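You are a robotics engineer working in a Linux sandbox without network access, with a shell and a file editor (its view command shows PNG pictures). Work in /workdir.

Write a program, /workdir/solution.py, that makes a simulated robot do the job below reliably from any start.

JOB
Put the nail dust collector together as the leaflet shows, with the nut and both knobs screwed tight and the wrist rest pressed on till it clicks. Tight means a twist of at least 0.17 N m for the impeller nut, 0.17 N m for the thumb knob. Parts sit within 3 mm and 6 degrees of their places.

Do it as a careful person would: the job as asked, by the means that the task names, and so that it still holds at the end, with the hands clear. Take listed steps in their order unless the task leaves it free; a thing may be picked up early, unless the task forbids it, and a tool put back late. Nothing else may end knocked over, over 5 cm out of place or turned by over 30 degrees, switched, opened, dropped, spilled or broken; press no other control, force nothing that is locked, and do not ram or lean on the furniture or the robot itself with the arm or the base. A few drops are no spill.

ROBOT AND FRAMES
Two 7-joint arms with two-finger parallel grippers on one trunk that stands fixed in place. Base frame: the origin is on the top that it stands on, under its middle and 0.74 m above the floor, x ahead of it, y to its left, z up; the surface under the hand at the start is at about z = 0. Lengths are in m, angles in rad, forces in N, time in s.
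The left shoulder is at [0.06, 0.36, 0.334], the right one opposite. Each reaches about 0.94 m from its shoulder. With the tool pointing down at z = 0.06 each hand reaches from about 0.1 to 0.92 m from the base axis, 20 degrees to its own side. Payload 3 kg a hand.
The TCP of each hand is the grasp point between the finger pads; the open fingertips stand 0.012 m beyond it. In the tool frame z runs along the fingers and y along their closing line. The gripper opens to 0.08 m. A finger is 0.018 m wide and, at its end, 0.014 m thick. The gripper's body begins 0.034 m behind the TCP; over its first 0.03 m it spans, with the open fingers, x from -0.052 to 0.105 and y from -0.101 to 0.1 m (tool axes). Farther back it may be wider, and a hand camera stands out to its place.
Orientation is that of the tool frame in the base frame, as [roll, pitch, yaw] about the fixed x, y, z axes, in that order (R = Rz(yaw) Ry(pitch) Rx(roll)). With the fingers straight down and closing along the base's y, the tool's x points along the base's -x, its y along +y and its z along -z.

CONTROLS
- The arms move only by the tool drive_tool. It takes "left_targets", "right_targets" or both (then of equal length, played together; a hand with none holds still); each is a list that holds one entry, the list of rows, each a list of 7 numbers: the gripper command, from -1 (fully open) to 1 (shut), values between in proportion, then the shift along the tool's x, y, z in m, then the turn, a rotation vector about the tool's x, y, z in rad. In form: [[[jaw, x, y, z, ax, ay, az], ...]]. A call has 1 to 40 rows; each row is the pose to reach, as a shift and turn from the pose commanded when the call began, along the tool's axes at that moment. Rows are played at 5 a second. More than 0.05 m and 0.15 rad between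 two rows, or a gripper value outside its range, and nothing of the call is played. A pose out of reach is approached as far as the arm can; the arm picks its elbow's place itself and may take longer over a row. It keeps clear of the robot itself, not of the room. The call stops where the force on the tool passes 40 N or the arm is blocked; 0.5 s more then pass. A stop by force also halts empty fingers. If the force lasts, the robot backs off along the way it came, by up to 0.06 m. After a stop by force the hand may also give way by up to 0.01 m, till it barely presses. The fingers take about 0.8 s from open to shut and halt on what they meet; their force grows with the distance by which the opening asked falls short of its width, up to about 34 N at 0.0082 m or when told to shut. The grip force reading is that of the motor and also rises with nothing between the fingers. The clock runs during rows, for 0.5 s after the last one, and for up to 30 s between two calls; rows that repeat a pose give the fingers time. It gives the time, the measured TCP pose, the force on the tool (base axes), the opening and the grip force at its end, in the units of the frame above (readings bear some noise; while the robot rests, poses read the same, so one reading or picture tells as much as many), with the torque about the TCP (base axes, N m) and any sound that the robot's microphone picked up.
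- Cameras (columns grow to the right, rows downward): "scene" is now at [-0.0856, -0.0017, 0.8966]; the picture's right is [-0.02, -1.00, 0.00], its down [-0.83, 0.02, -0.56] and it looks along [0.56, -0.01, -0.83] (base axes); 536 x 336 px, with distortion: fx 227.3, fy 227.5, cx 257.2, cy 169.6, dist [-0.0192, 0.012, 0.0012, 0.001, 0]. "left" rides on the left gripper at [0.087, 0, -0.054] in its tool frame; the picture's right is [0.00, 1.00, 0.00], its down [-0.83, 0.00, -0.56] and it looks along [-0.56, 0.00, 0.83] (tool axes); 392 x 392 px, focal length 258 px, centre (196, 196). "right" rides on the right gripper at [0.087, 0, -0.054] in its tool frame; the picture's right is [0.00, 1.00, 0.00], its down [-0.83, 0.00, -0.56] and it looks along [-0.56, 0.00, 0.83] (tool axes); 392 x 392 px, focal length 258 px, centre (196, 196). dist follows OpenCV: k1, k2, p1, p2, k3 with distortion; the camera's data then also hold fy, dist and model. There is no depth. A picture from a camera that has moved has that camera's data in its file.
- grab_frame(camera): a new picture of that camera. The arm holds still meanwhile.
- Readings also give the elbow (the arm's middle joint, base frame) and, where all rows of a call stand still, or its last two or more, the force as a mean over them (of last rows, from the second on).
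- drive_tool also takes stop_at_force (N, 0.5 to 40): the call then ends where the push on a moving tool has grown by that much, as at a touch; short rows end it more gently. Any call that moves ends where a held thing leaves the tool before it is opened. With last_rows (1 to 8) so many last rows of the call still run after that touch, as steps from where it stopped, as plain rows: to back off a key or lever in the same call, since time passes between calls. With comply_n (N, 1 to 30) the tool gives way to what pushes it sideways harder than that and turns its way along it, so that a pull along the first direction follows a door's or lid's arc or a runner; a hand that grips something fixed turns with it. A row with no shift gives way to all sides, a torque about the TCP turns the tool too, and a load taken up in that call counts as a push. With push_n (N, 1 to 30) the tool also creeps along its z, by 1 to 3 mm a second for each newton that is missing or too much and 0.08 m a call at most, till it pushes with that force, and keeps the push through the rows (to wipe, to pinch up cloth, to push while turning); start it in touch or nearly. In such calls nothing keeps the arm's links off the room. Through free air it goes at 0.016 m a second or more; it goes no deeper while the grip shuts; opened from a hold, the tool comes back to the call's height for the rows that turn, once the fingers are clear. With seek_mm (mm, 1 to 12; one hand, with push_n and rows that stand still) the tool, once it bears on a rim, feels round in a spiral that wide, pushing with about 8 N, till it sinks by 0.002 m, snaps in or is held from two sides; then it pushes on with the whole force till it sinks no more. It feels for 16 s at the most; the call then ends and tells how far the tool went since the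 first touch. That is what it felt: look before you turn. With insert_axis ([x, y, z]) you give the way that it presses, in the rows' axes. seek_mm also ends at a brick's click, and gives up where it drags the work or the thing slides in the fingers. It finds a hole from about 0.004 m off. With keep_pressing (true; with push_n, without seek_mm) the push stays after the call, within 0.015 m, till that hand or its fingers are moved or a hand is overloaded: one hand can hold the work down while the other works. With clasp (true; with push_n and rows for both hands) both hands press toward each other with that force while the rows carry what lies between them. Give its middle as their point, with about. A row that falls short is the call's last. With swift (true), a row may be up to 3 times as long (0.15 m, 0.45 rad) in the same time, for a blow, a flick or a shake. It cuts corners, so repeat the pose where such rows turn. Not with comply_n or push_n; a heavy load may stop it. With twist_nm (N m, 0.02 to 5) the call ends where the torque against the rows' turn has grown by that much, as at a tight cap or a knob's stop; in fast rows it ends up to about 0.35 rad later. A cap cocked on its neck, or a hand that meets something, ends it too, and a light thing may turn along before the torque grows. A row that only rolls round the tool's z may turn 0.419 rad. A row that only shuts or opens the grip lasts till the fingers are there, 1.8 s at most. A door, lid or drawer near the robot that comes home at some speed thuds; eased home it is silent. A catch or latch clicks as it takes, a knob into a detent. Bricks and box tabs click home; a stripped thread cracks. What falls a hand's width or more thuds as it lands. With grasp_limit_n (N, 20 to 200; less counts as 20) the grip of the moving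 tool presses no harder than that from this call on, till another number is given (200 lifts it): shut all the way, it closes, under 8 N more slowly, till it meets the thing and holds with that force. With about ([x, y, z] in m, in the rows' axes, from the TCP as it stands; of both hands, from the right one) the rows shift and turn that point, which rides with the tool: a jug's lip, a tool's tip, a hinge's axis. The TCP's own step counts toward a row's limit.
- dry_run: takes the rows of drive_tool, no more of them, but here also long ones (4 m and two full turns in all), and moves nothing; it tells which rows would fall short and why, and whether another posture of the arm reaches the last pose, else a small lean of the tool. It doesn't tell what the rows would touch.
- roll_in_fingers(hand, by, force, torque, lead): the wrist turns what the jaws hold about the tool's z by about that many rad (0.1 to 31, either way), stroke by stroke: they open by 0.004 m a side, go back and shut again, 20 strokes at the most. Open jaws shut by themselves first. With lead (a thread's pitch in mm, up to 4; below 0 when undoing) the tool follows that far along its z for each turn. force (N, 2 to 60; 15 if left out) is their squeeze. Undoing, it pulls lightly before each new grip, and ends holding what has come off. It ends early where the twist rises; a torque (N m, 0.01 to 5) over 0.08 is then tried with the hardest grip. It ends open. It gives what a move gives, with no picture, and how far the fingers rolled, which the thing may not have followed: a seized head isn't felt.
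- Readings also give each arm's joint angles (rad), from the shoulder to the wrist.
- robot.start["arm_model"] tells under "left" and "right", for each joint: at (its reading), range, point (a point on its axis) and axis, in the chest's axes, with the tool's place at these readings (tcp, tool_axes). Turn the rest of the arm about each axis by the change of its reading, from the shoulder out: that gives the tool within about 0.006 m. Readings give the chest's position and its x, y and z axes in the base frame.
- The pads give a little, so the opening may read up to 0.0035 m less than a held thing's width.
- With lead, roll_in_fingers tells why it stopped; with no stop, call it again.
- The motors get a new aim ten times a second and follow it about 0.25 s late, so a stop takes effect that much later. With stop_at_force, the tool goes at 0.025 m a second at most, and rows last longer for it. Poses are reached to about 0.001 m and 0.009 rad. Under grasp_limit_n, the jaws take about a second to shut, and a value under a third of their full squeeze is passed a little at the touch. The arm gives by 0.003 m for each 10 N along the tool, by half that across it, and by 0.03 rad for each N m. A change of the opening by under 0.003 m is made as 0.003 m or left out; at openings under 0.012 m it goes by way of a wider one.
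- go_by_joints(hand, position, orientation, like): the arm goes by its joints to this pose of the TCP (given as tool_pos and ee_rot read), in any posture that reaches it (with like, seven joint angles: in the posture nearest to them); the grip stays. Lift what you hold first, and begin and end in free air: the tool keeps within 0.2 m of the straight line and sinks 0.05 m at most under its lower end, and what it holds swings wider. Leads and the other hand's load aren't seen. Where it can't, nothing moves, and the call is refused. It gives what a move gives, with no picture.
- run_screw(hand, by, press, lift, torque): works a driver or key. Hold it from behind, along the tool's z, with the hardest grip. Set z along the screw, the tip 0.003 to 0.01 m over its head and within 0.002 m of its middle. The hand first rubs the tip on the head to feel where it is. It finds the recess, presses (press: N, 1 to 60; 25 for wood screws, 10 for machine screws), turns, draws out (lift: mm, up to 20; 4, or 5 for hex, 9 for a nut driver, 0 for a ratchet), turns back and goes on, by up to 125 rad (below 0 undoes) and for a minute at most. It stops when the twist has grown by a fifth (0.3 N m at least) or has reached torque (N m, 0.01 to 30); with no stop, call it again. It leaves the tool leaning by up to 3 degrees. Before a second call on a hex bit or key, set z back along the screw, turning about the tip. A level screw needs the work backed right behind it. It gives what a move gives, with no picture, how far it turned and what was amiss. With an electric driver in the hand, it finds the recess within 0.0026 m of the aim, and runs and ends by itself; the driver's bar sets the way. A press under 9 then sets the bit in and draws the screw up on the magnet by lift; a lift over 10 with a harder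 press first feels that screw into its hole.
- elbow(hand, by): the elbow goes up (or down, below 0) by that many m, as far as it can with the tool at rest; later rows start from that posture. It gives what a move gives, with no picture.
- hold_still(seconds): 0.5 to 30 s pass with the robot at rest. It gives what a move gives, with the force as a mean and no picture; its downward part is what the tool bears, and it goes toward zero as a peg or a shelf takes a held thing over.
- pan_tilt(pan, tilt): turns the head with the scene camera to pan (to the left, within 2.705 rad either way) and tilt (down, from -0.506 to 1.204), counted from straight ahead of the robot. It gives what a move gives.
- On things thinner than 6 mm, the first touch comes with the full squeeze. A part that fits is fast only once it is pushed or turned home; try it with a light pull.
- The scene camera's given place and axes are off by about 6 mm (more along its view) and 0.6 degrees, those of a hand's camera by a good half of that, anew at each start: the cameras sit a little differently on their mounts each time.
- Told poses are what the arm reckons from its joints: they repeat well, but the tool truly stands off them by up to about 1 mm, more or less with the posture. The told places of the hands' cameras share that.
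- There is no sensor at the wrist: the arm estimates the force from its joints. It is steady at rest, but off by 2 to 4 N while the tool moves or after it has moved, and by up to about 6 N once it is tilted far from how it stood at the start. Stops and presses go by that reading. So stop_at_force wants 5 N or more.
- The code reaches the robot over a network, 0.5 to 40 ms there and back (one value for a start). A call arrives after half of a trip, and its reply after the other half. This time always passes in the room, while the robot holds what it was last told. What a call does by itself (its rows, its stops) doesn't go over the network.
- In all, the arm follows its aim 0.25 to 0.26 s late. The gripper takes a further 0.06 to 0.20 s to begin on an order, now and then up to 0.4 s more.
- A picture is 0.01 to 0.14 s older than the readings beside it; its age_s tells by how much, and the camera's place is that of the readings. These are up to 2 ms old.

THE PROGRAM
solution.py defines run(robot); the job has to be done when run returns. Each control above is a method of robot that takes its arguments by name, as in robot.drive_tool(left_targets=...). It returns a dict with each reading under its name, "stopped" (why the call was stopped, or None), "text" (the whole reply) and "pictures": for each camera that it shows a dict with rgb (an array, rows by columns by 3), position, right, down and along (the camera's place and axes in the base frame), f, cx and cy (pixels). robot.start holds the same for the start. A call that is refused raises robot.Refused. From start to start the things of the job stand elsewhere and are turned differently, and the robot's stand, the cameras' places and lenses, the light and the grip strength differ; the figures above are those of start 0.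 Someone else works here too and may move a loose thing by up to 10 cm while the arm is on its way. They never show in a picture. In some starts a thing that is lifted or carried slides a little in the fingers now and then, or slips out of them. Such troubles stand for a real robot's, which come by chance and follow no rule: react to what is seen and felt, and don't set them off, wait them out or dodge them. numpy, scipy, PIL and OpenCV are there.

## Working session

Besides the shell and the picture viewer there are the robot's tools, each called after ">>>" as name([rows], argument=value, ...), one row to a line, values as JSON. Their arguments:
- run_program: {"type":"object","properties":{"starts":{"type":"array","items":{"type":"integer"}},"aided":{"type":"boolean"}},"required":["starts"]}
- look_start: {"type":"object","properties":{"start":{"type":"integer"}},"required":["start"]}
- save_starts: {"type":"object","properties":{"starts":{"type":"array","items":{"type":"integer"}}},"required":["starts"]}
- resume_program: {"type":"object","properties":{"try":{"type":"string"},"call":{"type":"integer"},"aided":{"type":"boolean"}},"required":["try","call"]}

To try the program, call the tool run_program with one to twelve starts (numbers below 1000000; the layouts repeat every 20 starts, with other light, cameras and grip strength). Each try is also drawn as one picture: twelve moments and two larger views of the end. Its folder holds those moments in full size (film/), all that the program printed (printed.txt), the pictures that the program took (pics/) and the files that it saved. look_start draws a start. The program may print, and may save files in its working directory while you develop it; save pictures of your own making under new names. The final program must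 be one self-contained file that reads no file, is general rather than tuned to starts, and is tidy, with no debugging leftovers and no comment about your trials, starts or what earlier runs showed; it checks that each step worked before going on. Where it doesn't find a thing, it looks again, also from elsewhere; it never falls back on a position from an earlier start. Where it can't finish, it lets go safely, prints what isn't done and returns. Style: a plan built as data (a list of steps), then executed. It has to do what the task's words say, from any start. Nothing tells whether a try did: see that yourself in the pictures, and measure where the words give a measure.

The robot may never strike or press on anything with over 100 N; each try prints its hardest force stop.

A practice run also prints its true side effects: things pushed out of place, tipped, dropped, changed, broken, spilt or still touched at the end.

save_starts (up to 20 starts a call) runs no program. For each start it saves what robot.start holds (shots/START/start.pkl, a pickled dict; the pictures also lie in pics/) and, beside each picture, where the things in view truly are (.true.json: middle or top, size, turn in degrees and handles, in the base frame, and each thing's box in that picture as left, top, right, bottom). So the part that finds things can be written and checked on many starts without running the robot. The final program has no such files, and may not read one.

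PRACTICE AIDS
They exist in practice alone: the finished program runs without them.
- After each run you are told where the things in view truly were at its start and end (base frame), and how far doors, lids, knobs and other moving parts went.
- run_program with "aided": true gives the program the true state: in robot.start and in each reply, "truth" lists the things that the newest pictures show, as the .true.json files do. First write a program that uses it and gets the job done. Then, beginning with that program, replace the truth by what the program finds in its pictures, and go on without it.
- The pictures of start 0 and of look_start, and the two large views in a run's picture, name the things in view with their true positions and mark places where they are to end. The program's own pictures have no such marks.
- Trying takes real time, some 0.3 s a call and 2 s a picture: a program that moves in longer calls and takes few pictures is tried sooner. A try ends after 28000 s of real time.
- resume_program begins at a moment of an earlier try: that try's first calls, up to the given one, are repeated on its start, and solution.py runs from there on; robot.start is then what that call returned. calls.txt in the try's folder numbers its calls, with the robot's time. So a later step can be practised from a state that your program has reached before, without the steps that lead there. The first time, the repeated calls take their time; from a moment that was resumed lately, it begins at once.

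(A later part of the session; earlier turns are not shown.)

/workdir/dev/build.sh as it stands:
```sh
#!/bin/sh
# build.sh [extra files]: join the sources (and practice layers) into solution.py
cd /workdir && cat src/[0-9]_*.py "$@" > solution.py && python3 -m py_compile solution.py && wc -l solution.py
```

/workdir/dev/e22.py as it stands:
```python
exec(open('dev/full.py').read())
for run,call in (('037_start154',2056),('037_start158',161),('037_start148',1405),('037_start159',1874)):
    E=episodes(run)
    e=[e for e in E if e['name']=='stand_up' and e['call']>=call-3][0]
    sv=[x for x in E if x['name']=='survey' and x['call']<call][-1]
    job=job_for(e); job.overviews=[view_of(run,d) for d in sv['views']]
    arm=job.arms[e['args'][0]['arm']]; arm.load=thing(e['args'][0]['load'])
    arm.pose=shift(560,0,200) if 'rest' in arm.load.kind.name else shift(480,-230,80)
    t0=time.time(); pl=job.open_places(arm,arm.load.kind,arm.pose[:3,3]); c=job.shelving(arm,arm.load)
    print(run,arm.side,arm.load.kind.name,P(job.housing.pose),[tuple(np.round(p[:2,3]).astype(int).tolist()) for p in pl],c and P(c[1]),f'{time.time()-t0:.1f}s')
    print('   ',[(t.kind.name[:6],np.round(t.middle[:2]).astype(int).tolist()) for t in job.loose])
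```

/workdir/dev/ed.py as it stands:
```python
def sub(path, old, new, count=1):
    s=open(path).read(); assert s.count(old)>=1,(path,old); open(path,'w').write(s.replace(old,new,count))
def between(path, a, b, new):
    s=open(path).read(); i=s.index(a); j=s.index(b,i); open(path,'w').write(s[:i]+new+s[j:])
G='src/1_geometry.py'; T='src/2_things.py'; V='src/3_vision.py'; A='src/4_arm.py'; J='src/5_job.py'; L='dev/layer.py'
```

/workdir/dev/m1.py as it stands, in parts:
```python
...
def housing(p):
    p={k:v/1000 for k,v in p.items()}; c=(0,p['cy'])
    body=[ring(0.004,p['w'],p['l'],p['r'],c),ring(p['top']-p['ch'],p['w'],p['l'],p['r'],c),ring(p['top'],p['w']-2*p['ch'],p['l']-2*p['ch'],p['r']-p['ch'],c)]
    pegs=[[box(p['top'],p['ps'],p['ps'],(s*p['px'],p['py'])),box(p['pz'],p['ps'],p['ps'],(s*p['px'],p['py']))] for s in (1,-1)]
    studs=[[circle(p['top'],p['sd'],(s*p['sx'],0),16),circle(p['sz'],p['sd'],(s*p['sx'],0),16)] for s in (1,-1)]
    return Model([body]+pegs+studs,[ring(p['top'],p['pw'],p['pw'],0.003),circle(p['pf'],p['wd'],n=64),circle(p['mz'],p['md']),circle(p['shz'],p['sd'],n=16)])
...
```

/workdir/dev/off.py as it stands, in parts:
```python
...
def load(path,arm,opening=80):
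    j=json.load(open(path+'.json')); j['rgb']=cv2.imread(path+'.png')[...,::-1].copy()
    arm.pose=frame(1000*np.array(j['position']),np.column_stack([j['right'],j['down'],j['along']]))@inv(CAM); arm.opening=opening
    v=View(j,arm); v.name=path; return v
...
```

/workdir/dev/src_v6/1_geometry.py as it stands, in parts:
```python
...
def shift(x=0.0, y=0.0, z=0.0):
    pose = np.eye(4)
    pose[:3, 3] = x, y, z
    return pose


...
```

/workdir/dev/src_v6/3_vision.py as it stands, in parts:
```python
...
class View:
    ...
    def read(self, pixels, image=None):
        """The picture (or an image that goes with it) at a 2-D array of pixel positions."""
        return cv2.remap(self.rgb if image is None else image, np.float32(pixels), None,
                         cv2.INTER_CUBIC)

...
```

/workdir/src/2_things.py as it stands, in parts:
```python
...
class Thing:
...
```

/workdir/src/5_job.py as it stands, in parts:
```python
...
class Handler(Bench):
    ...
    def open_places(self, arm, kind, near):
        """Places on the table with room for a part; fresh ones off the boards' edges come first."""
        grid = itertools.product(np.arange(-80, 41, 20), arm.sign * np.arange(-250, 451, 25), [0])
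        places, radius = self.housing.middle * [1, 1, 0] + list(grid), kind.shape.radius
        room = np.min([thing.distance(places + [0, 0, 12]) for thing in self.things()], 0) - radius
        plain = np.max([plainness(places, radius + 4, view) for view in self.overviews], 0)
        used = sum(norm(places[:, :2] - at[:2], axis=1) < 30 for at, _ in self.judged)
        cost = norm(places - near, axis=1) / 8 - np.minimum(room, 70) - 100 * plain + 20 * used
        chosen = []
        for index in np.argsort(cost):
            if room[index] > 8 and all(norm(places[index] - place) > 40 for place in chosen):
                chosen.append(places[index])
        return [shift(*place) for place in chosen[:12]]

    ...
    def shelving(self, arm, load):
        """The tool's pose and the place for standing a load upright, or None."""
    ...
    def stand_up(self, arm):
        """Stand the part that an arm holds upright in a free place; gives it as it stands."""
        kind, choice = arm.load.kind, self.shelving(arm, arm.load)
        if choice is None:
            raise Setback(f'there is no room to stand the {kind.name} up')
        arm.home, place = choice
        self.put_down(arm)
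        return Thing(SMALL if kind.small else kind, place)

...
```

```bash
cd /workdir && python3 - <<'E'
import cv2,numpy as np,glob
ims=[cv2.imread(glob.glob(f'shots/{i}/pics/*scene*.png')[0]) for i in (0,10,14,18)]
cv2.imwrite('sv/a.png',np.vstack([np.hstack(ims[:2]),np.hstack(ims[2:])]))
E
```

```text
(no output)
```

View /workdir/sv/a.png

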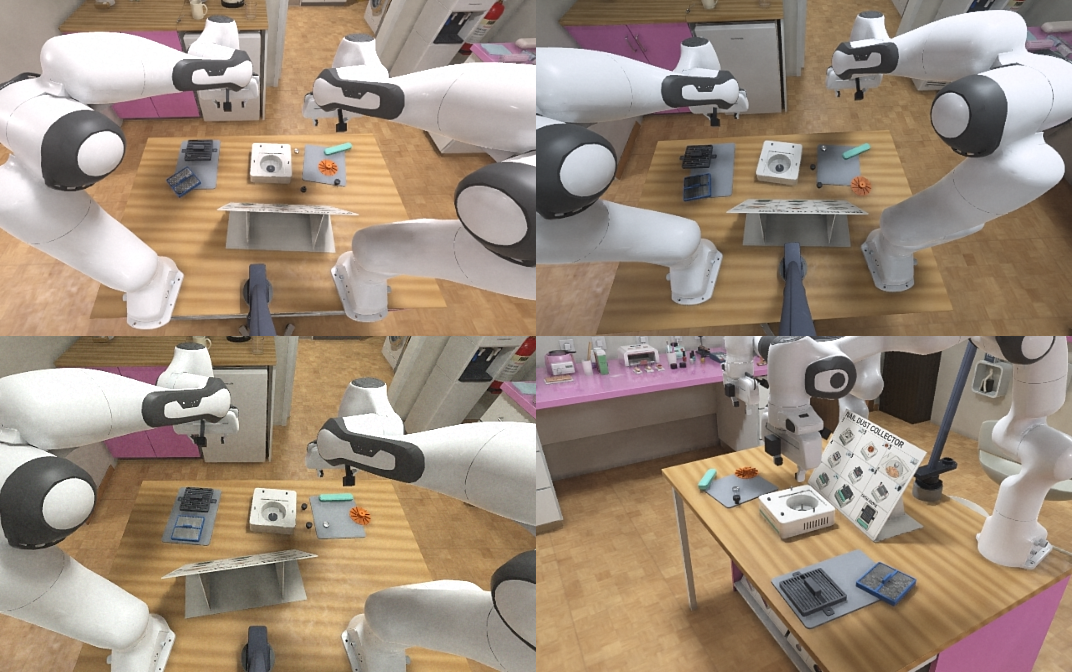

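```bash
cd /workdir && cat > /tmp/p.py <<'E'
exec(open('dev/ed.py').read())
sub(J,'arm.sign * np.arange(-250, 451, 25)','arm.sign * np.arange(-200, 426, 25)')
sub(J,'self.housing.middle * [1, 1, 0] + list(grid)','self.housing.middle * [1, 0, 0] + list(grid)')
sub(J,'''        kind, choice = arm.load.kind, self.shelving(arm, arm.load)
''','''        kind = arm.load.kind
        choice = self.shelving(arm, Thing(kind, arm.load.pose @ shift(z=-2)))
''')
E
python3 /tmp/p.py && sed -i 's/c=job.shelving(arm,arm.load)/c=job.shelving(arm,Thing(arm.load.kind,arm.load.pose@shift(z=-2)))/' dev/e22.py && OMP_NUM_THREADS=1 python3 dev/e22.py
```

```text
037_start154 left wrist rest (516.9 -64.6 0.0 h84.1 t0.0) [(579, 375), (499, 400), (459, 375), (579, 425), (459, 425), (579, 125), (459, 125), (539, 350), (459, 325), (579, 325)] (578.8 375.0 0.0 h-45.0 t0.0) 0.1s
    [('nut or', [526, 219]), ('nut or', [515, -172]), ('nut or', [280, 283])]
037_start158 right impeller (457.5 -106.4 0.0 h84.6 t0.0) [(499, -425), (439, -350), (499, -375), (439, -400), (399, -425), (439, 75), (419, -300), (399, -250), (399, -375), (479, 100), (519, 75), (479, -325)] (499.4 -425.0 0.0 h45.0 t0.0) 0.1s
    [('filter', [457, 294]), ('grille', [637, 222]), ('wrist ', [628, -486]), ('nut or', [524, -251]), ('nut or', [606, -285]), ('nut or', [572, -362])]
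037_start148 left wrist rest (406.4 -75.9 0.0 h102.2 t0.0) [(368, 375), (448, 425), (408, 400), (468, 375), (388, 125), (368, 425), (348, 325), (348, 275), (408, 350), (468, 125)] (367.9 375.0 0.0 h-90.0 t0.0) 0.1s
    [('impell', [359, -275]), ('nut or', [391, -222]), ('nut or', [448, 228]), ('nut or', [340, -219])]
037_start159 left wrist rest (430.6 -10.6 0.0 h76.2 t0.0) [(372, -200), (372, 425), (432, -200), (492, 425), (432, 425)] (372.0 -200.0 0.0 h135.0 t0.0) 0.2s
    [('nut or', [487, 171]), ('nut or', [504, -378]), ('nut or', [450, 313])]
```

```bash
cd /workdir && cat src/3_vision.py
```

```text
# ---------------------------------------------------------------- pictures

def camera_pose(picture):
    return frame(1000 * np.array(picture['position']),
                 np.column_stack([picture[axis] for axis in ('right', 'down', 'along')]))


class View:
    """A picture from a hand's camera."""

    def __init__(self, picture, arm):
        self.arm, self.told = arm, camera_pose(picture)
        self.held = [Thing(arm.load.kind, arm.pose @ arm.load.pose)] if arm.load else []
        self.rgb = blurred(np.float32(picture['rgb']), 0.6)
        self.focal = picture['f']
        self.centre = np.array([picture['cx'], picture['cy']]) - 0.5
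        self.free = np.zeros(self.rgb.shape[:2], np.float32)
        self.free[1:-8, 1:-1] = 1
        for solid in finger(round(arm.opening), 1) + finger(round(arm.opening), -1):
            corners = self.project(apply(arm.pose, np.vstack(solid)))
            cv2.fillConvexPoly(self.free, cv2.convexHull(np.int32(corners)), 0)
        self.free = cv2.erode(self.free, np.ones((7, 7)))

    def in_tool_frame(self):
        view = copy.copy(self)
        view.told, view.held = self.arm.eye, []
        return view

    @property
    def camera(self):
        return self.told @ self.arm.mount

    def project(self, points):
        local = apply(inv(self.camera), points)
        return local[..., :2] / np.maximum(local[..., 2:], 1) * self.focal + self.centre

    def read(self, pixels, image=None):
        """The picture (or an image that goes with it) at a 2-D array of pixel positions."""
        return cv2.remap(self.rgb if image is None else image, np.float32(pixels), None,
                         cv2.INTER_CUBIC)

    def nearest_edges(self, pixels, normals, reach):
        """How far along each normal the nearest clear edge lies, and how clear it is (0 to 1)."""
        steps = np.arange(-reach - 1, reach + 1.01, 0.5)
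        line = pixels[:, None] + steps[:, None] * normals[:, None]
        aside = normals[:, None, ::-1] * [-1, 1]
        before, on, after = (np.log(self.read(line + k * aside).clip(0) + 30) for k in (-1, 0, 1))
        profile = (before + on + after) / 3
        across = norm(profile[:, 2:] - profile[:, :-2], axis=2)
        lengthwise = norm(after - before, axis=2)[:, 1:-1] / 2
        low, middle, high = across[:, :-2], across[:, 1:-1], across[:, 2:]
        peak = (middle > low) & (middle >= high) & (middle > 1.2 * lengthwise[:, 1:-1])
        merit = peak * np.sqrt(middle) * np.exp(-1.4 * (steps[2:-2] / reach) ** 2)
        best = np.arange(len(pixels)), merit.argmax(1)
        bend = np.minimum(low[best] - 2 * middle[best] + high[best], -1e-6)
        offset = steps[2:-2][best[1]] + (0.25 * (low[best] - high[best]) / bend).clip(-0.5, 0.5)
        return offset, peak[best] * np.clip((middle[best] - 0.02) / 0.05, 0, 1)


def blurred(image, pixels):
    return cv2.GaussianBlur(image, (0, 0), pixels)


def peaks(image, window, least):
    """The rows and columns of the local maxima that exceed a value."""
    highest = cv2.dilate(image, np.ones((window, window)))
    return zip(*np.nonzero((image == highest) & (image > least)))


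def edge_field(light, faint):
    """The edges of an image as complex numbers: twice the angle of their normal, and up to 1."""
    slope = cv2.Sobel(light, -1, 1, 0) / 8 + 1j * cv2.Sobel(light, -1, 0, 1) / 8
    return (slope ** 2).sum(2) / ((abs(slope) ** 2).sum(2) + faint ** 2)


def spot(kind, view, height, yaws):
    """The likeliest places, with one of these yaws, of a thing that stands at this height.

    The picture is turned into a map of the plane of the kind's pattern, and the pattern is laid
    on the map's edges and colours everywhere.
    """
    cell, size = (2.4, 300) if kind.turns else (1.5, 480)
    corner = view.camera[:2, 3] - cell * size / 2
    grid = corner + cell * np.dstack(np.meshgrid(np.arange(size), np.arange(size)))
    plane = height + kind.pattern[0][0, 2]
    pixels = view.project(np.dstack([grid, np.full((size, size), plane)]))
    rgb, free = view.read(pixels).clip(0), view.read(pixels, view.free) > 0.9
    edges = free * edge_field(np.log(rgb + 30), 0.03)
    colour = np.log(blurred(rgb, 0.7) + 8)
    tinted = free * np.float32(kind.tint(rgb[..., 1], colour[..., 0] - colour[..., 1],
                                         colour[..., 2] - colour[..., 1]))
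    pattern = Shape([], lines=kind.pattern)
    points, numbers = pattern.along(cell / 2)
    directions = pattern.direction[numbers]
    half = int(norm(points[:, :2], axis=1).max() / cell) + 2
    merits = []
    for yaw in yaws:
        stencil, area = np.zeros((2 * half + 1,) * 2, complex), np.zeros((2 * half + 1,) * 2)
        column, row = np.int32(apply(turn(z=yaw), points)[:, :2] / cell + half + 0.5).T
        across = np.exp(1j * yaw) * (directions[:, 1] - 1j * directions[:, 0])
        np.add.at(stencil, (row, column), across ** 2 / len(points))
        ring = apply(turn(z=yaw), kind.pattern[0])[:, :2] / cell + half + 0.5
        cv2.fillConvexPoly(area, np.int32(ring), 1)
        real, imag, fill = (
            cv2.filter2D(np.float32(image), -1, np.float32(kernel), borderType=cv2.BORDER_CONSTANT)
            for image, kernel in ((edges.real, stencil.real), (edges.imag, stencil.imag),
                                  (tinted, area / area.sum())))
        merits.append((real + imag) * (0.2 + 0.8 * fill))
    merit, best = np.max(merits, 0), np.argmax(merits, 0)
    return [Thing(kind, shift(*grid[at], height) @ turn(z=yaws[best[at]]), score=merit[at],
                  seen_from=view.camera[:3, 3]) for at in peaks(merit, 9, 0.25)]


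def spot_all(kind, views, height, yaws):
    """What is spotted in any of the pictures, the likeliest first."""
    return sorted((thing for view in views for thing in spot(kind, view, height, yaws)),
                  key=lambda thing: -thing.score)


def spot_changes(kind, view, earlier):
    """Where a patch of a part's size looks different from an earlier picture of the same view."""
    def traits(rgb):
        light = np.log(rgb + 30)
        grain = abs(light - blurred(light, 1.5)).mean(2)
        return blurred(np.dstack([light - np.median(light, (0, 1)), 3 * grain]), 2)

    now, was = traits(view.rgb), traits(earlier.rgb)
    change = np.maximum(now - cv2.dilate(was, None), cv2.erode(was, None) - now).clip(0)
    share = blurred(view.free * np.tanh(norm(change, axis=2) / 0.18) ** 2, 0.3 * kind.shape.radius)
    eye, things = view.camera[:3, 3], []
    for row, column in peaks(share, 15, 0.05):
        ray = view.camera[:3, :3] @ [*([column, row] - view.centre), view.focal]
        middle = eye + ray * (45 - eye[2]) / ray[2]
        things.append(Thing(kind, shift(*middle - kind.shape.middle), score=share[row, column],
                            seen_from=eye))
    return things


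def plainness(places, radius, view):
    """How free of edges the table looks round each of the places, from 0 to 1."""
    patch = np.mgrid[-1:1.01:0.1, -1:1.01:0.1, :1].reshape(3, -1).T
    points = places[:, None] + radius * patch[norm(patch, axis=1) <= 1]
    edges = abs(edge_field(blurred(np.log(view.rgb + 30), 1), 0.07))
    return view.read(view.project(points), np.float32(view.free * (1 - edges))).min(1)


def search(guess, kind, views, dice):
    """Likely poses of a part near where something was spotted, whichever way it lies.

    Random poses climb toward agreement with the pictures' edges, which are blurred at first;
    as the pictures get sharper, only the better poses go on.
    """
    shape, count = kind.shape, 6000
    points, edges = shape.along(shape.length.sum() / 160)
    strokes = np.float32(np.vstack([points, points + shape.direction[edges]]) - shape.middle)

    def merit(axes, middles):
        total = 0
        for view, field in zip(views, fields):
            camera, away = view.camera[:3, :3], middles - view.camera[:3, 3]
            local = np.float32(camera.T @ axes) @ strokes.T + np.float32(away @ camera)[..., None]
            pixels = (local[:, 0] + 1j * local[:, 1]) * view.focal / np.maximum(local[:, 2], 1)
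            at, ahead = np.split(pixels, 2, axis=1)
            found = view.read(np.dstack([at.real, at.imag]) + view.centre, field)
            real, imag, free = cv2.split(found)
            normals = -(ahead - at) ** 2 / (abs(ahead - at) ** 2 + 1e-6)
            agreement = real * normals.real + imag * normals.imag - 0.15 * free
            eyes = shape.middle - (away[:, None] @ axes)[:, 0]
            total = total + (agreement * shape.showing(eyes, edges)).sum(1)
        return total

    axes = Rotation.random(count, dice).as_matrix()
    middles = (guess.middle + dice.normal(0, 2 + 0.15 * shape.radius, (count, 3))
               + dice.normal(0, 20, (count, 1)) * guess.sight)
    for blur, count in ((10, 1000), (6, 400), (3.5, 100), (2, 30)):
        blur *= 0.4 if kind.small else 1
        fields = [edge_field(blurred(np.log(view.rgb + 30), blur), 0.07 / blur) for view in views]
        fields = [np.float32(np.dstack([field.real, field.imag, view.free]) * view.free[..., None])
                  for field, view in zip(fields, views)]
        best = np.argsort(-merit(axes, middles))[:count]
        axes, middles = axes[best], middles[best]
        merits = merit(axes, middles)
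        for _ in range(36):
            nudges = dice.normal(0, blur / 2, (2, count, 3))
            slide, sweep = nudges * (dice.random(nudges.shape) < 0.6)
            tried = Rotation.from_rotvec(1.4 * sweep / shape.radius).as_matrix() @ axes
            tried_merits = merit(tried, middles + slide)
            better = tried_merits > merits
            axes[better], merits[better] = tried[better], tried_merits[better]
            middles[better] += slide[better]
    return [Thing(kind, frame(middles[index], axes[index]) @ shift(*-shape.middle))
            for index in np.argsort(-merits)[:10]]


def match(thing, view, others, reach):
    """Pair the thing's visible edge points with edges in the picture.

    Gives the points, how far each lies from its edge in pixels, how that changes as the point
    moves, and how clear the edge is.
    """
    camera, shape = view.camera, thing.kind.shape
    eye = camera[:3, 3]
    showing = shape.showing(apply(inv(thing.pose), eye))
    points, edges = shape.along(max(1.2, shape.radius / 40), showing)
    points, directions = apply(thing.pose, points), shape.direction[edges] @ thing.pose[:3, :3].T
    pixels = view.project(points)
    seen = view.read(pixels[None].clip(-9, 999), view.free)[0] > 0.9
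    for other in [thing, *others, *view.held]:
        seen[seen] = ~other.hides(points[seen], eye)
    points, pixels = points[seen], pixels[seen]
    if not seen.any():
        return points, np.zeros(0), points, np.zeros(0)
    normals = (view.project(points + directions[seen]) - pixels)[:, ::-1] * [1, -1]
    normals /= norm(normals, axis=1, keepdims=True) + 1e-9
    offset, clearness = view.nearest_edges(pixels, normals, reach)
    depth = (points - eye) @ camera[:3, 2]
    slope = np.column_stack([view.focal * normals, -((pixels - view.centre) * normals).sum(1)])
    return points, offset, slope @ camera[:3, :3].T / depth[:, None], clearness


SEEN = 0.5                              # the support from which a fit is trusted
FREE = (50, 50, 50, 1, 1, 1)            # how far a fit may go along and about a thing's axes
UPRIGHT = (50, 50, 50, 0, 0, 1)
STANDING = (50, 50, 0, 0, 0, 1)
COARSE, FINE = (12, 8, 6, 4, 3, 2, 2), (4, 3, 2, 2)     # how far edges are sought, in pixels


def fit(guess, views, others=(), freedom=FREE, reaches=COARSE, calibrate=False):
    """Move a thing till its edges lie on those in the pictures; no reaches only rates it.

    With calibrate, the mount of the camera that took the pictures is corrected too.
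    """
    thing = Thing(guess.kind, guess.pose)
    shape = thing.kind.shape
    others = [other for other in others if norm(other.middle - thing.middle)
              < other.kind.shape.radius + shape.radius + 40]
    scale = np.array([*freedom, *np.repeat([6, 0.012], 3) * calibrate], float)
    scale[5] *= thing.kind.turns > 0
    moved = np.zeros(12)
    for reach in reaches:
        rows, offsets, clear = [], [], []
        for view in views:
            points, offset, slope, clearness = match(thing, view, others, reach)
            axes, camera, eye = thing.pose[:3, :3], view.camera[:3, :3], view.camera[:3, 3]
            rows.append(scale * np.hstack([
                slope @ axes, np.cross(points - thing.middle, slope) @ axes,
                -slope @ camera, -np.cross(points - eye, slope) @ camera]))
            offsets.append(offset)
            clear.append(clearness)
        rows, offsets, clear = np.vstack(rows), np.concatenate(offsets), np.concatenate(clear)
        step = np.zeros(12)
        for spread in reach * np.array([1, 0.5, 0.3, 0.25, 0.25]):
            weighted = rows.T * clear / (1 + ((offsets - rows @ step) / spread) ** 2) / spread ** 2
            step = np.linalg.solve(weighted @ rows + 8 * np.eye(12), weighted @ offsets - 8 * moved)
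        moved += step
        step *= scale
        thing.pose = (thing.pose @ shift(*shape.middle + step[:3]) @ turn(*step[3:6])
                      @ shift(*-shape.middle))
        if calibrate:
            views[0].arm.mount = views[0].arm.mount @ shift(*step[6:9]) @ turn(*step[9:])
    borne_out = []
    for view in views:
        _, offset, slope, clearness = match(thing, view, others, 2)
        borne_out.append(clearness * np.exp(-offset ** 2 / (1 + (0.5 * norm(slope, axis=1)) ** 2)))
    borne_out = np.concatenate(borne_out)
    thing.support = borne_out.sum() / (len(borne_out) + 10)
    thing.score = (borne_out - 0.35).sum()
    return thing


def best_fit(guesses, *args, **kwargs):
    return max((fit(guess, *args, **kwargs) for guess in guesses), key=lambda thing: thing.score)


def polished(thing, views, others):
    """Fit again from a little off, for as long as that finds something better."""
    nudges = [shift(z=rise) @ turn(0.07 * np.cos(way), 0.07 * np.sin(way))
              for way, rise in zip(around(12), itertools.cycle((0, 3, -3)))]
    while True:
        guesses = [Thing(thing.kind, thing.pose @ nudge) for nudge in nudges]
        better = best_fit(guesses, views, others, reaches=COARSE[2:])
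        if better.score < thing.score + 10:
            return thing
        thing = better


def levelled(thing, views, others):
    """The thing as standing level, unless the pictures speak against that."""
    middle = thing.kind.shape.middle
    guess = Thing(thing.kind, level(thing.pose @ shift(*middle)) @ shift(*-middle))
    upright = fit(guess, views, others, UPRIGHT, FINE)
    about_level = tilt(thing.pose) < (0.2 if thing.kind.small else 0.8)
    return upright if about_level and upright.support > thing.support - 0.07 else thing


def shade(thing, views, others):
    """How bright the darker parts of a thing are beside the pictures as a whole."""
    shades = []
    for view in views:
        points = match(thing, view, others, 2)[0]
        if len(points) > 20:
            inside = view.project(thing.middle + 0.7 * (points - thing.middle))
            shades.append(np.percentile(view.read(inside[None])[..., 1], 30)
                          / np.median(view.rgb[..., 1]))
    return min(shades, default=1.0)
```

```bash
cd /workdir && dev/build.sh && awk 'length>100{print FILENAME": "FNR}' solution.py; python3 dev/unused.py; rm -rf dev/src_v7; cp -r src dev/src_v7; grep -n "truth\|open(\|pickle" solution.py; df -h . | tail -1
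```

```text
1694 solution.py
never read: ['run', '_']
grey unused {'bright'}
press_home unused {'part'}
/dev/vda        252G  2.8G   79G   4% /
```

>>> run_program(starts=[200,201,202,203,204,205,206,207,208,209])

```text
start 200: the program ran to its end; ended at 1966 s after 1043 calls; force stops 0; side effects: none; picture: runs/038_start200/film.png
truly, at the start (base frame, m): collector housing middle [0.535, -0.077, 0.038], turned 86.0 degrees; fan impeller middle [0.518, -0.348, 0.016], turned -97.0 degrees; pleated filter middle [0.453, 0.323, 0.021], turned -50.0 degrees; top grille middle [0.637, 0.274, 0.021], turned 89.0 degrees; impeller nut middle [0.62, -0.211, 0.008], turned -149.0 degrees; thumb knob middle [0.401, -0.215, 0.014], turned -3.0 degrees; thumb knob middle [0.427, -0.367, 0.02], turned -9.0 degrees; wrist rest middle [0.622, -0.418, 0.017], turned -73.0 degrees; impeller board middle [0.541, -0.337, 0.003], turned 78.0 degrees; dust collector leaflet middle [0.238, -0.096, 0.133], turned 86.0 degrees; filter board middle [0.564, 0.275, 0.003], turned 89.0 degrees
truly, at the end (base frame, m): collector housing middle [0.534, -0.077, 0.038], turned 87.0 degrees; pleated filter middle [0.512, -0.076, 0.069], turned -93.0 degrees; top grille middle [0.512, -0.075, 0.075], turned 87.0 degrees; thumb knob middle [0.516, 0.001, 0.077], turned -60.0 degrees; thumb knob middle [0.507, -0.153, 0.077], turned -171.0 degrees; wrist rest middle [0.605, -0.082, 0.071], turned 87.0 degrees; impeller board middle [0.541, -0.337, 0.003], turned 78.0 degrees; filter board middle [0.564, 0.275, 0.003], turned 89.0 degrees
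impeller nut tight: the nut slipped out of the fingers
first knob tight: the knob slipped out of the fingers
first knob tight: the knob is not where it was
The dust collector is put together.

start 201: the program ran to its end; ended at 1380 s after 690 calls; force stops 0; side effects: none; picture: runs/038_start201/film.png
truly, at the start (base frame, m): collector housing middle [0.527, -0.086, 0.038], turned 91.0 degrees; fan impeller middle [0.474, -0.439, 0.016], turned -37.0 degrees; pleated filter middle [0.424, 0.312, 0.021], turned 52.0 degrees; top grille middle [0.63, 0.291, 0.021], turned 166.0 degrees; impeller nut middle [0.467, -0.318, 0.014], turned 93.0 degrees; thumb knob middle [0.624, -0.215, 0.014], turned 159.0 degrees; thumb knob middle [0.519, -0.291, 0.02], turned -103.0 degrees; wrist rest middle [0.654, -0.389, 0.017], turned 132.0 degrees; filter board middle [0.54, 0.24, 0.003], turned 90.0 degrees; impeller board middle [0.542, -0.356, 0.003], turned 97.0 degrees
truly, at the end (base frame, m): collector housing middle [0.526, -0.087, 0.038], turned 91.0 degrees; pleated filter middle [0.503, -0.088, 0.069], turned -89.0 degrees; top grille middle [0.504, -0.087, 0.075], turned 91.0 degrees; thumb knob middle [0.502, -0.01, 0.077], turned 117.0 degrees; thumb knob middle [0.506, -0.164, 0.077], turned -20.0 degrees; wrist rest middle [0.598, -0.085, 0.071], turned -89.0 degrees; impeller board middle [0.542, -0.356, 0.003], turned 97.0 degrees; filter board middle [0.54, 0.24, 0.003], turned 90.0 degrees
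The dust collector is put together.

start 202: the program ran to its end; ended at 1422 s after 712 calls; force stops 0; side effects: none; picture: runs/038_start202/film.png
truly, at the start (base frame, m): collector housing middle [0.555, -0.058, 0.038], turned 96.0 degrees; fan impeller middle [0.502, -0.362, 0.016], turned -180.0 degrees; pleated filter middle [0.439, 0.339, 0.021], turned -25.0 degrees; top grille middle [0.596, 0.28, 0.021], turned 87.0 degrees; impeller nut middle [0.426, -0.22, 0.014], turned -126.0 degrees; thumb knob middle [0.596, -0.395, 0.02], turned 160.0 degrees; thumb knob middle [0.421, -0.369, 0.02], turned 44.0 degrees; wrist rest middle [0.64, -0.259, 0.016], turned -71.0 degrees; filter board middle [0.523, 0.285, 0.003], turned 87.0 degrees; impeller board middle [0.513, -0.311, 0.003], turned 83.0 degrees; dust collector leaflet middle [0.252, -0.117, 0.133], turned 82.0 degrees
truly, at the end (base frame, m): collector housing middle [0.555, -0.059, 0.038], turned 96.0 degrees; pleated filter middle [0.533, -0.062, 0.069], turned -83.0 degrees; top grille middle [0.533, -0.062, 0.075], turned 96.0 degrees; thumb knob middle [0.541, -0.138, 0.077], turned -129.0 degrees; thumb knob middle [0.524, 0.015, 0.077], turned 151.0 degrees; wrist rest middle [0.626, -0.051, 0.071], turned 96.0 degrees; impeller board middle [0.513, -0.311, 0.003], turned 83.0 degrees; filter board middle [0.523, 0.285, 0.003], turned 87.0 degrees
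The dust collector is put together.

start 203: the program ran to its end; ended at 1538 s after 779 calls; force stops 0; side effects: none; picture: runs/038_start203/film.png
truly, at the start (base frame, m): collector housing middle [0.49, -0.156, 0.038], turned 85.0 degrees; fan impeller middle [0.513, -0.399, 0.016], turned 102.0 degrees; pleated filter middle [0.465, 0.22, 0.021], turned 10.0 degrees; top grille middle [0.616, 0.143, 0.021], turned 88.0 degrees; impeller nut middle [0.446, -0.301, 0.011], turned 74.0 degrees; thumb knob middle [0.643, -0.538, 0.014], turned -11.0 degrees; thumb knob middle [0.559, -0.269, 0.014], turned 130.0 degrees; wrist rest middle [0.63, -0.418, 0.017], turned -107.0 degrees; filter board middle [0.543, 0.146, 0.003], turned 88.0 degrees; impeller board middle [0.529, -0.411, 0.003], turned 86.0 degrees; dust collector leaflet middle [0.247, -0.147, 0.133], turned 91.0 degrees
truly, at the end (base frame, m): collector housing middle [0.489, -0.156, 0.038], turned 85.0 degrees; pleated filter middle [0.468, -0.154, 0.069], turned -95.0 degrees; top grille middle [0.467, -0.154, 0.075], turned 85.0 degrees; thumb knob middle [0.461, -0.23, 0.077], turned 104.0 degrees; thumb knob middle [0.474, -0.077, 0.077], turned -150.0 degrees; wrist rest middle [0.561, -0.162, 0.071], turned -95.0 degrees; impeller board middle [0.529, -0.411, 0.003], turned 86.0 degrees
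The dust collector is put together.

start 204: the program ran to its end; ended at 1485 s after 760 calls; force stops 0; side effects: none; picture: runs/038_start204/film.png
truly, at the start (base frame, m): collector housing middle [0.509, -0.025, 0.038], turned 87.0 degrees; fan impeller middle [0.385, -0.314, 0.016], turned 118.0 degrees; pleated filter middle [0.395, 0.378, 0.021], turned -107.0 degrees; top grille middle [0.576, 0.345, 0.021], turned 94.0 degrees; impeller nut middle [0.535, -0.363, 0.014], turned 61.0 degrees; thumb knob middle [0.485, -0.386, 0.014], turned 17.0 degrees; thumb knob middle [0.532, -0.185, 0.02], turned 144.0 degrees; wrist rest middle [0.597, -0.257, 0.017], turned -109.0 degrees; impeller board middle [0.496, -0.268, 0.003], turned 79.0 degrees; filter board middle [0.504, 0.34, 0.003], turned 94.0 degrees; dust collector leaflet middle [0.202, -0.039, 0.133], turned 89.0 degrees
truly, at the end (base frame, m): collector housing middle [0.509, -0.027, 0.038], turned 87.0 degrees; pleated filter middle [0.487, -0.025, 0.069], turned 87.0 degrees; top grille middle [0.487, -0.026, 0.075], turned 87.0 degrees; thumb knob middle [0.49, 0.051, 0.077], turned 128.0 degrees; thumb knob middle [0.483, -0.103, 0.077], turned 125.0 degrees; wrist rest middle [0.58, -0.03, 0.071], turned -93.0 degrees; filter board middle [0.504, 0.34, 0.003], turned 94.0 degrees; impeller board middle [0.496, -0.268, 0.003], turned 79.0 degrees
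impeller nut tight: the nut is not where it was
The dust collector is put together.

start 205: the program ran to its end; ended at 1631 s after 834 calls; force stops 0; side effects: none; picture: runs/038_start205/film.png
truly, at the start (base frame, m): collector housing middle [0.479, -0.078, 0.038], turned 87.0 degrees; fan impeller middle [0.446, -0.335, 0.016], turned 100.0 degrees; pleated filter middle [0.47, 0.269, 0.021], turned 90.0 degrees; top grille middle [0.643, 0.358, 0.02], turned -170.0 degrees; impeller nut middle [0.427, -0.236, 0.011], turned -51.0 degrees; thumb knob middle [0.511, -0.185, 0.014], turned -140.0 degrees; thumb knob middle [0.62, -0.205, 0.014], turned 7.0 degrees; wrist rest middle [0.571, -0.424, 0.017], turned 109.0 degrees; filter board middle [0.548, 0.27, 0.003], turned 90.0 degrees; impeller board middle [0.524, -0.349, 0.003], turned 81.0 degrees; dust collector leaflet middle [0.248, -0.005, 0.133], turned 90.0 degrees
truly, at the end (base frame, m): collector housing middle [0.478, -0.078, 0.038], turned 87.0 degrees; pleated filter middle [0.456, -0.077, 0.069], turned 87.0 degrees; top grille middle [0.456, -0.077, 0.075], turned 87.0 degrees; thumb knob middle [0.452, -0.153, 0.077], turned -144.0 degrees; thumb knob middle [0.46, 0.0, 0.077], turned 67.0 degrees; wrist rest middle [0.55, -0.081, 0.071], turned -93.0 degrees; impeller board middle [0.524, -0.349, 0.003], turned 81.0 degrees; filter board middle [0.548, 0.27, 0.003], turned 90.0 degrees
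The dust collector is put together.

start 206: the program ran to its end; ended at 1450 s after 731 calls; force stops 1, the hardest at 40 N; side effects: none; picture: runs/038_start206/film.png
truly, at the start (base frame, m): collector housing middle [0.56, -0.159, 0.038], turned 91.0 degrees; fan impeller middle [0.448, -0.462, 0.016], turned 25.0 degrees; pleated filter middle [0.434, 0.252, 0.021], turned -68.0 degrees; top grille middle [0.654, 0.255, 0.02], turned -150.0 degrees; impeller nut middle [0.442, -0.301, 0.01], turned 51.0 degrees; thumb knob middle [0.568, -0.481, 0.02], turned 149.0 degrees; thumb knob middle [0.515, -0.308, 0.02], turned -105.0 degrees; wrist rest middle [0.662, -0.443, 0.016], turned -114.0 degrees; impeller board middle [0.547, -0.406, 0.003], turned 83.0 degrees; filter board middle [0.545, 0.187, 0.003], turned 85.0 degrees
truly, at the end (base frame, m): collector housing middle [0.558, -0.159, 0.038], turned 91.0 degrees; pleated filter middle [0.537, -0.16, 0.069], turned -88.0 degrees; top grille middle [0.536, -0.159, 0.075], turned 91.0 degrees; thumb knob middle [0.537, -0.237, 0.077], turned -123.0 degrees; thumb knob middle [0.535, -0.083, 0.077], turned -160.0 degrees; wrist rest middle [0.63, -0.158, 0.071], turned -89.0 degrees; impeller board middle [0.547, -0.406, 0.003], turned 83.0 degrees; dust collector leaflet middle [0.253, -0.215, 0.133], turned 84.0 degrees; filter board middle [0.545, 0.187, 0.003], turned 85.0 degrees
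The dust collector is put together.

start 207: the program ran to its end; ended at 1492 s after 752 calls; force stops 0; side effects: none; picture: runs/038_start207/film.png
truly, at the start (base frame, m): collector housing middle [0.518, -0.111, 0.038], turned 86.0 degrees; fan impeller middle [0.46, -0.48, 0.016], turned -90.0 degrees; pleated filter middle [0.428, 0.306, 0.021], turned 44.0 degrees; top grille middle [0.562, 0.213, 0.021], turned 74.0 degrees; impeller nut middle [0.375, -0.302, 0.012], turned 135.0 degrees; thumb knob middle [0.382, -0.37, 0.02], turned -155.0 degrees; thumb knob middle [0.609, -0.253, 0.014], turned 8.0 degrees; wrist rest middle [0.596, -0.375, 0.017], turned -14.0 degrees; impeller board middle [0.486, -0.391, 0.003], turned 99.0 degrees; filter board middle [0.492, 0.234, 0.003], turned 74.0 degrees; dust collector leaflet middle [0.188, -0.044, 0.133], turned 90.0 degrees
truly, at the end (base frame, m): collector housing middle [0.517, -0.112, 0.038], turned 87.0 degrees; pleated filter middle [0.495, -0.11, 0.069], turned -93.0 degrees; top grille middle [0.495, -0.11, 0.075], turned -93.0 degrees; thumb knob middle [0.499, -0.033, 0.077], turned -43.0 degrees; thumb knob middle [0.49, -0.187, 0.077], turned -29.0 degrees; wrist rest middle [0.588, -0.116, 0.071], turned 87.0 degrees; impeller board middle [0.486, -0.391, 0.003], turned 99.0 degrees; filter board middle [0.492, 0.234, 0.003], turned 74.0 degrees
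The dust collector is put together.

start 208: the program ran to its end; ended at 1944 s after 1048 calls; force stops 0; side effects: none; picture: runs/038_start208/film.png
truly, at the start (base frame, m): collector housing middle [0.428, -0.071, 0.038], turned 102.0 degrees; fan impeller middle [0.346, -0.369, 0.016], turned 6.0 degrees; pleated filter middle [0.372, 0.356, 0.021], turned -56.0 degrees; top grille middle [0.521, 0.246, 0.021], turned 85.0 degrees; impeller nut middle [0.39, -0.223, 0.014], turned 166.0 degrees; thumb knob middle [0.535, -0.18, 0.014], turned -137.0 degrees; thumb knob middle [0.456, -0.341, 0.02], turned 111.0 degrees; wrist rest middle [0.502, -0.35, 0.017], turned 82.0 degrees; impeller board middle [0.418, -0.323, 0.003], turned 82.0 degrees; filter board middle [0.448, 0.252, 0.003], turned 85.0 degrees
truly, at the end (base frame, m): collector housing middle [0.426, -0.07, 0.038], turned 102.0 degrees; pleated filter middle [0.405, -0.075, 0.069], turned -78.0 degrees; top grille middle [0.405, -0.075, 0.075], turned 102.0 degrees; thumb knob middle [0.388, 0.0, 0.077], turned 143.0 degrees; thumb knob middle [0.421, -0.15, 0.077], turned -130.0 degrees; wrist rest middle [0.496, -0.055, 0.071], turned 102.0 degrees; impeller board middle [0.418, -0.323, 0.003], turned 82.0 degrees; filter board middle [0.448, 0.252, 0.003], turned 85.0 degrees
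filter in its pocket: the filter slipped out of the fingers
second knob tight: the knob slipped out of the fingers
The dust collector is put together.

start 209: the program ran to its end; ended at 1511 s after 770 calls; force stops 0; side effects: none; picture: runs/038_start209/film.png
truly, at the start (base frame, m): collector housing middle [0.503, -0.013, 0.038], turned 98.0 degrees; fan impeller middle [0.401, -0.301, 0.016], turned 147.0 degrees; pleated filter middle [0.382, 0.389, 0.021], turned -144.0 degrees; top grille middle [0.547, 0.311, 0.021], turned 94.0 degrees; impeller nut middle [0.54, -0.339, 0.014], turned -74.0 degrees; thumb knob middle [0.477, -0.15, 0.014], turned 85.0 degrees; thumb knob middle [0.39, -0.152, 0.014], turned 177.0 degrees; wrist rest middle [0.591, -0.235, 0.017], turned 76.0 degrees; impeller board middle [0.484, -0.279, 0.003], turned 89.0 degrees; filter board middle [0.474, 0.306, 0.003], turned 94.0 degrees
truly, at the end (base frame, m): collector housing middle [0.5, -0.015, 0.038], turned 98.0 degrees; pleated filter middle [0.479, -0.019, 0.069], turned 98.0 degrees; top grille middle [0.479, -0.018, 0.075], turned 98.0 degrees; thumb knob middle [0.489, -0.094, 0.077], turned 137.0 degrees; thumb knob middle [0.468, 0.058, 0.077], turned 169.0 degrees; wrist rest middle [0.571, -0.005, 0.071], turned 98.0 degrees; filter board middle [0.474, 0.306, 0.003], turned 94.0 degrees; impeller board middle [0.484, -0.279, 0.003], turned 89.0 degrees
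The dust collector is put together.
```

```bash
cd /workdir && cat > dev/endcheck.py <<'E'
import sys,numpy as np
# rows: start; housing x y yaw; filter x y z yaw; grille x y z yaw; knob x y z; knob x y z; rest x y z yaw   (mm, degrees)
for line in sys.stdin:
    v=list(map(float,line.split()))
    if not v: continue
    s,(hx,hy,hyaw),f,g,k1,k2,r=v[0],v[1:4],v[4:8],v[8:12],v[12:15],v[15:18],v[18:22]
    a=np.radians(hyaw); R=np.array([[np.cos(a),-np.sin(a)],[np.sin(a),np.cos(a)]])
    def off(p,seat,z):
        q=R.T@(np.array(p[:2])-[hx,hy])-[0,22]; q[0]=abs(q[0]) if seat[0] else q[0]
        return np.linalg.norm([*(q-seat),p[2]-z])
    dy=lambda p:abs((p[3]-hyaw+90)%180-90)
    print(int(s),'mm',np.round([off(f,[0,0],68.5),off(g,[0,0],75),off(k1,[77.5,0],77),off(k2,[77.5,0],77),off(r,[0,-94],71)],1),'deg',[dy(f),dy(g),dy(r)])
E
python3 dev/endcheck.py <<'E'
200 534 -77 87 512 -76 69 -93 512 -75 75 87 516 1 77 507 -153 77 605 -82 71 87
201 526 -87 91 503 -88 69 -89 504 -87 75 91 502 -10 77 506 -164 77 598 -85 71 -89
202 555 -59 96 533 -62 69 -83 533 -62 75 96 541 -138 77 524 15 77 626 -51 71 96
203 489 -156 85 468 -154 69 -95 467 -154 75 85 461 -230 77 474 -77 77 561 -162 71 -95
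204 509 -27 87 487 -25 69 87 487 -26 75 87 490 51 77 483 -103 77 580 -30 71 -93
205 478 -78 87 456 -77 69 87 456 -77 75 87 452 -153 77 460 0 77 550 -81 71 -93
206 558 -159 91 537 -160 69 -88 536 -159 75 91 537 -237 77 535 -83 77 630 -158 71 -89
207 517 -112 87 495 -110 69 -93 495 -110 75 -93 499 -33 77 490 -187 77 588 -116 71 87
208 426 -70 102 405 -75 69 -78 405 -75 75 102 388 0 77 421 -150 77 496 -55 71 102
209 500 -15 98 479 -19 69 98 479 -18 75 98 489 -94 77 468 58 77 571 -5 71 98
E
ls runs/038_start206; grep -v "drive_tool$\|dry_run$\|grab_frame$\|roll_in_fingers$\|elbow$" runs/038_start206/calls.txt | head
```

```text
200 mm [0.5 0.8 0.6 1.  1.5] deg [0.0, 0.0, 0.0]
201 mm [1.3 0.4 0.7 1.1 0.7] deg [0.0, 0.0, 0.0]
202 mm [0.9 0.7 0.4 1.3 0.8] deg [1.0, 0.0, 0.0]
203 mm [1.  0.1 1.5 0.2 0.4] deg [0.0, 0.0, 0.0]
204 mm [1.  0.2 1.2 0.2 1.2] deg [0.0, 0.0, 0.0]
205 mm [0.5 0.2 1.2 0.6 0.8] deg [0.0, 0.0, 0.0]
206 mm [1.3 0.4 0.4 1.2 0.3] deg [1.0, 0.0, 0.0]
207 mm [1.  0.8 0.5 1.6 0.9] deg [0.0, 0.0, 0.0]
208 mm [0.8 0.7 1.3 0.6 0.4] deg [0.0, 0.0, 0.0]
209 mm [1.3 0.8 0.8 0.9 0.3] deg [0.0, 0.0, 0.0]
calls.txt
film
film.png
pics
printed.txt
solution.py
```

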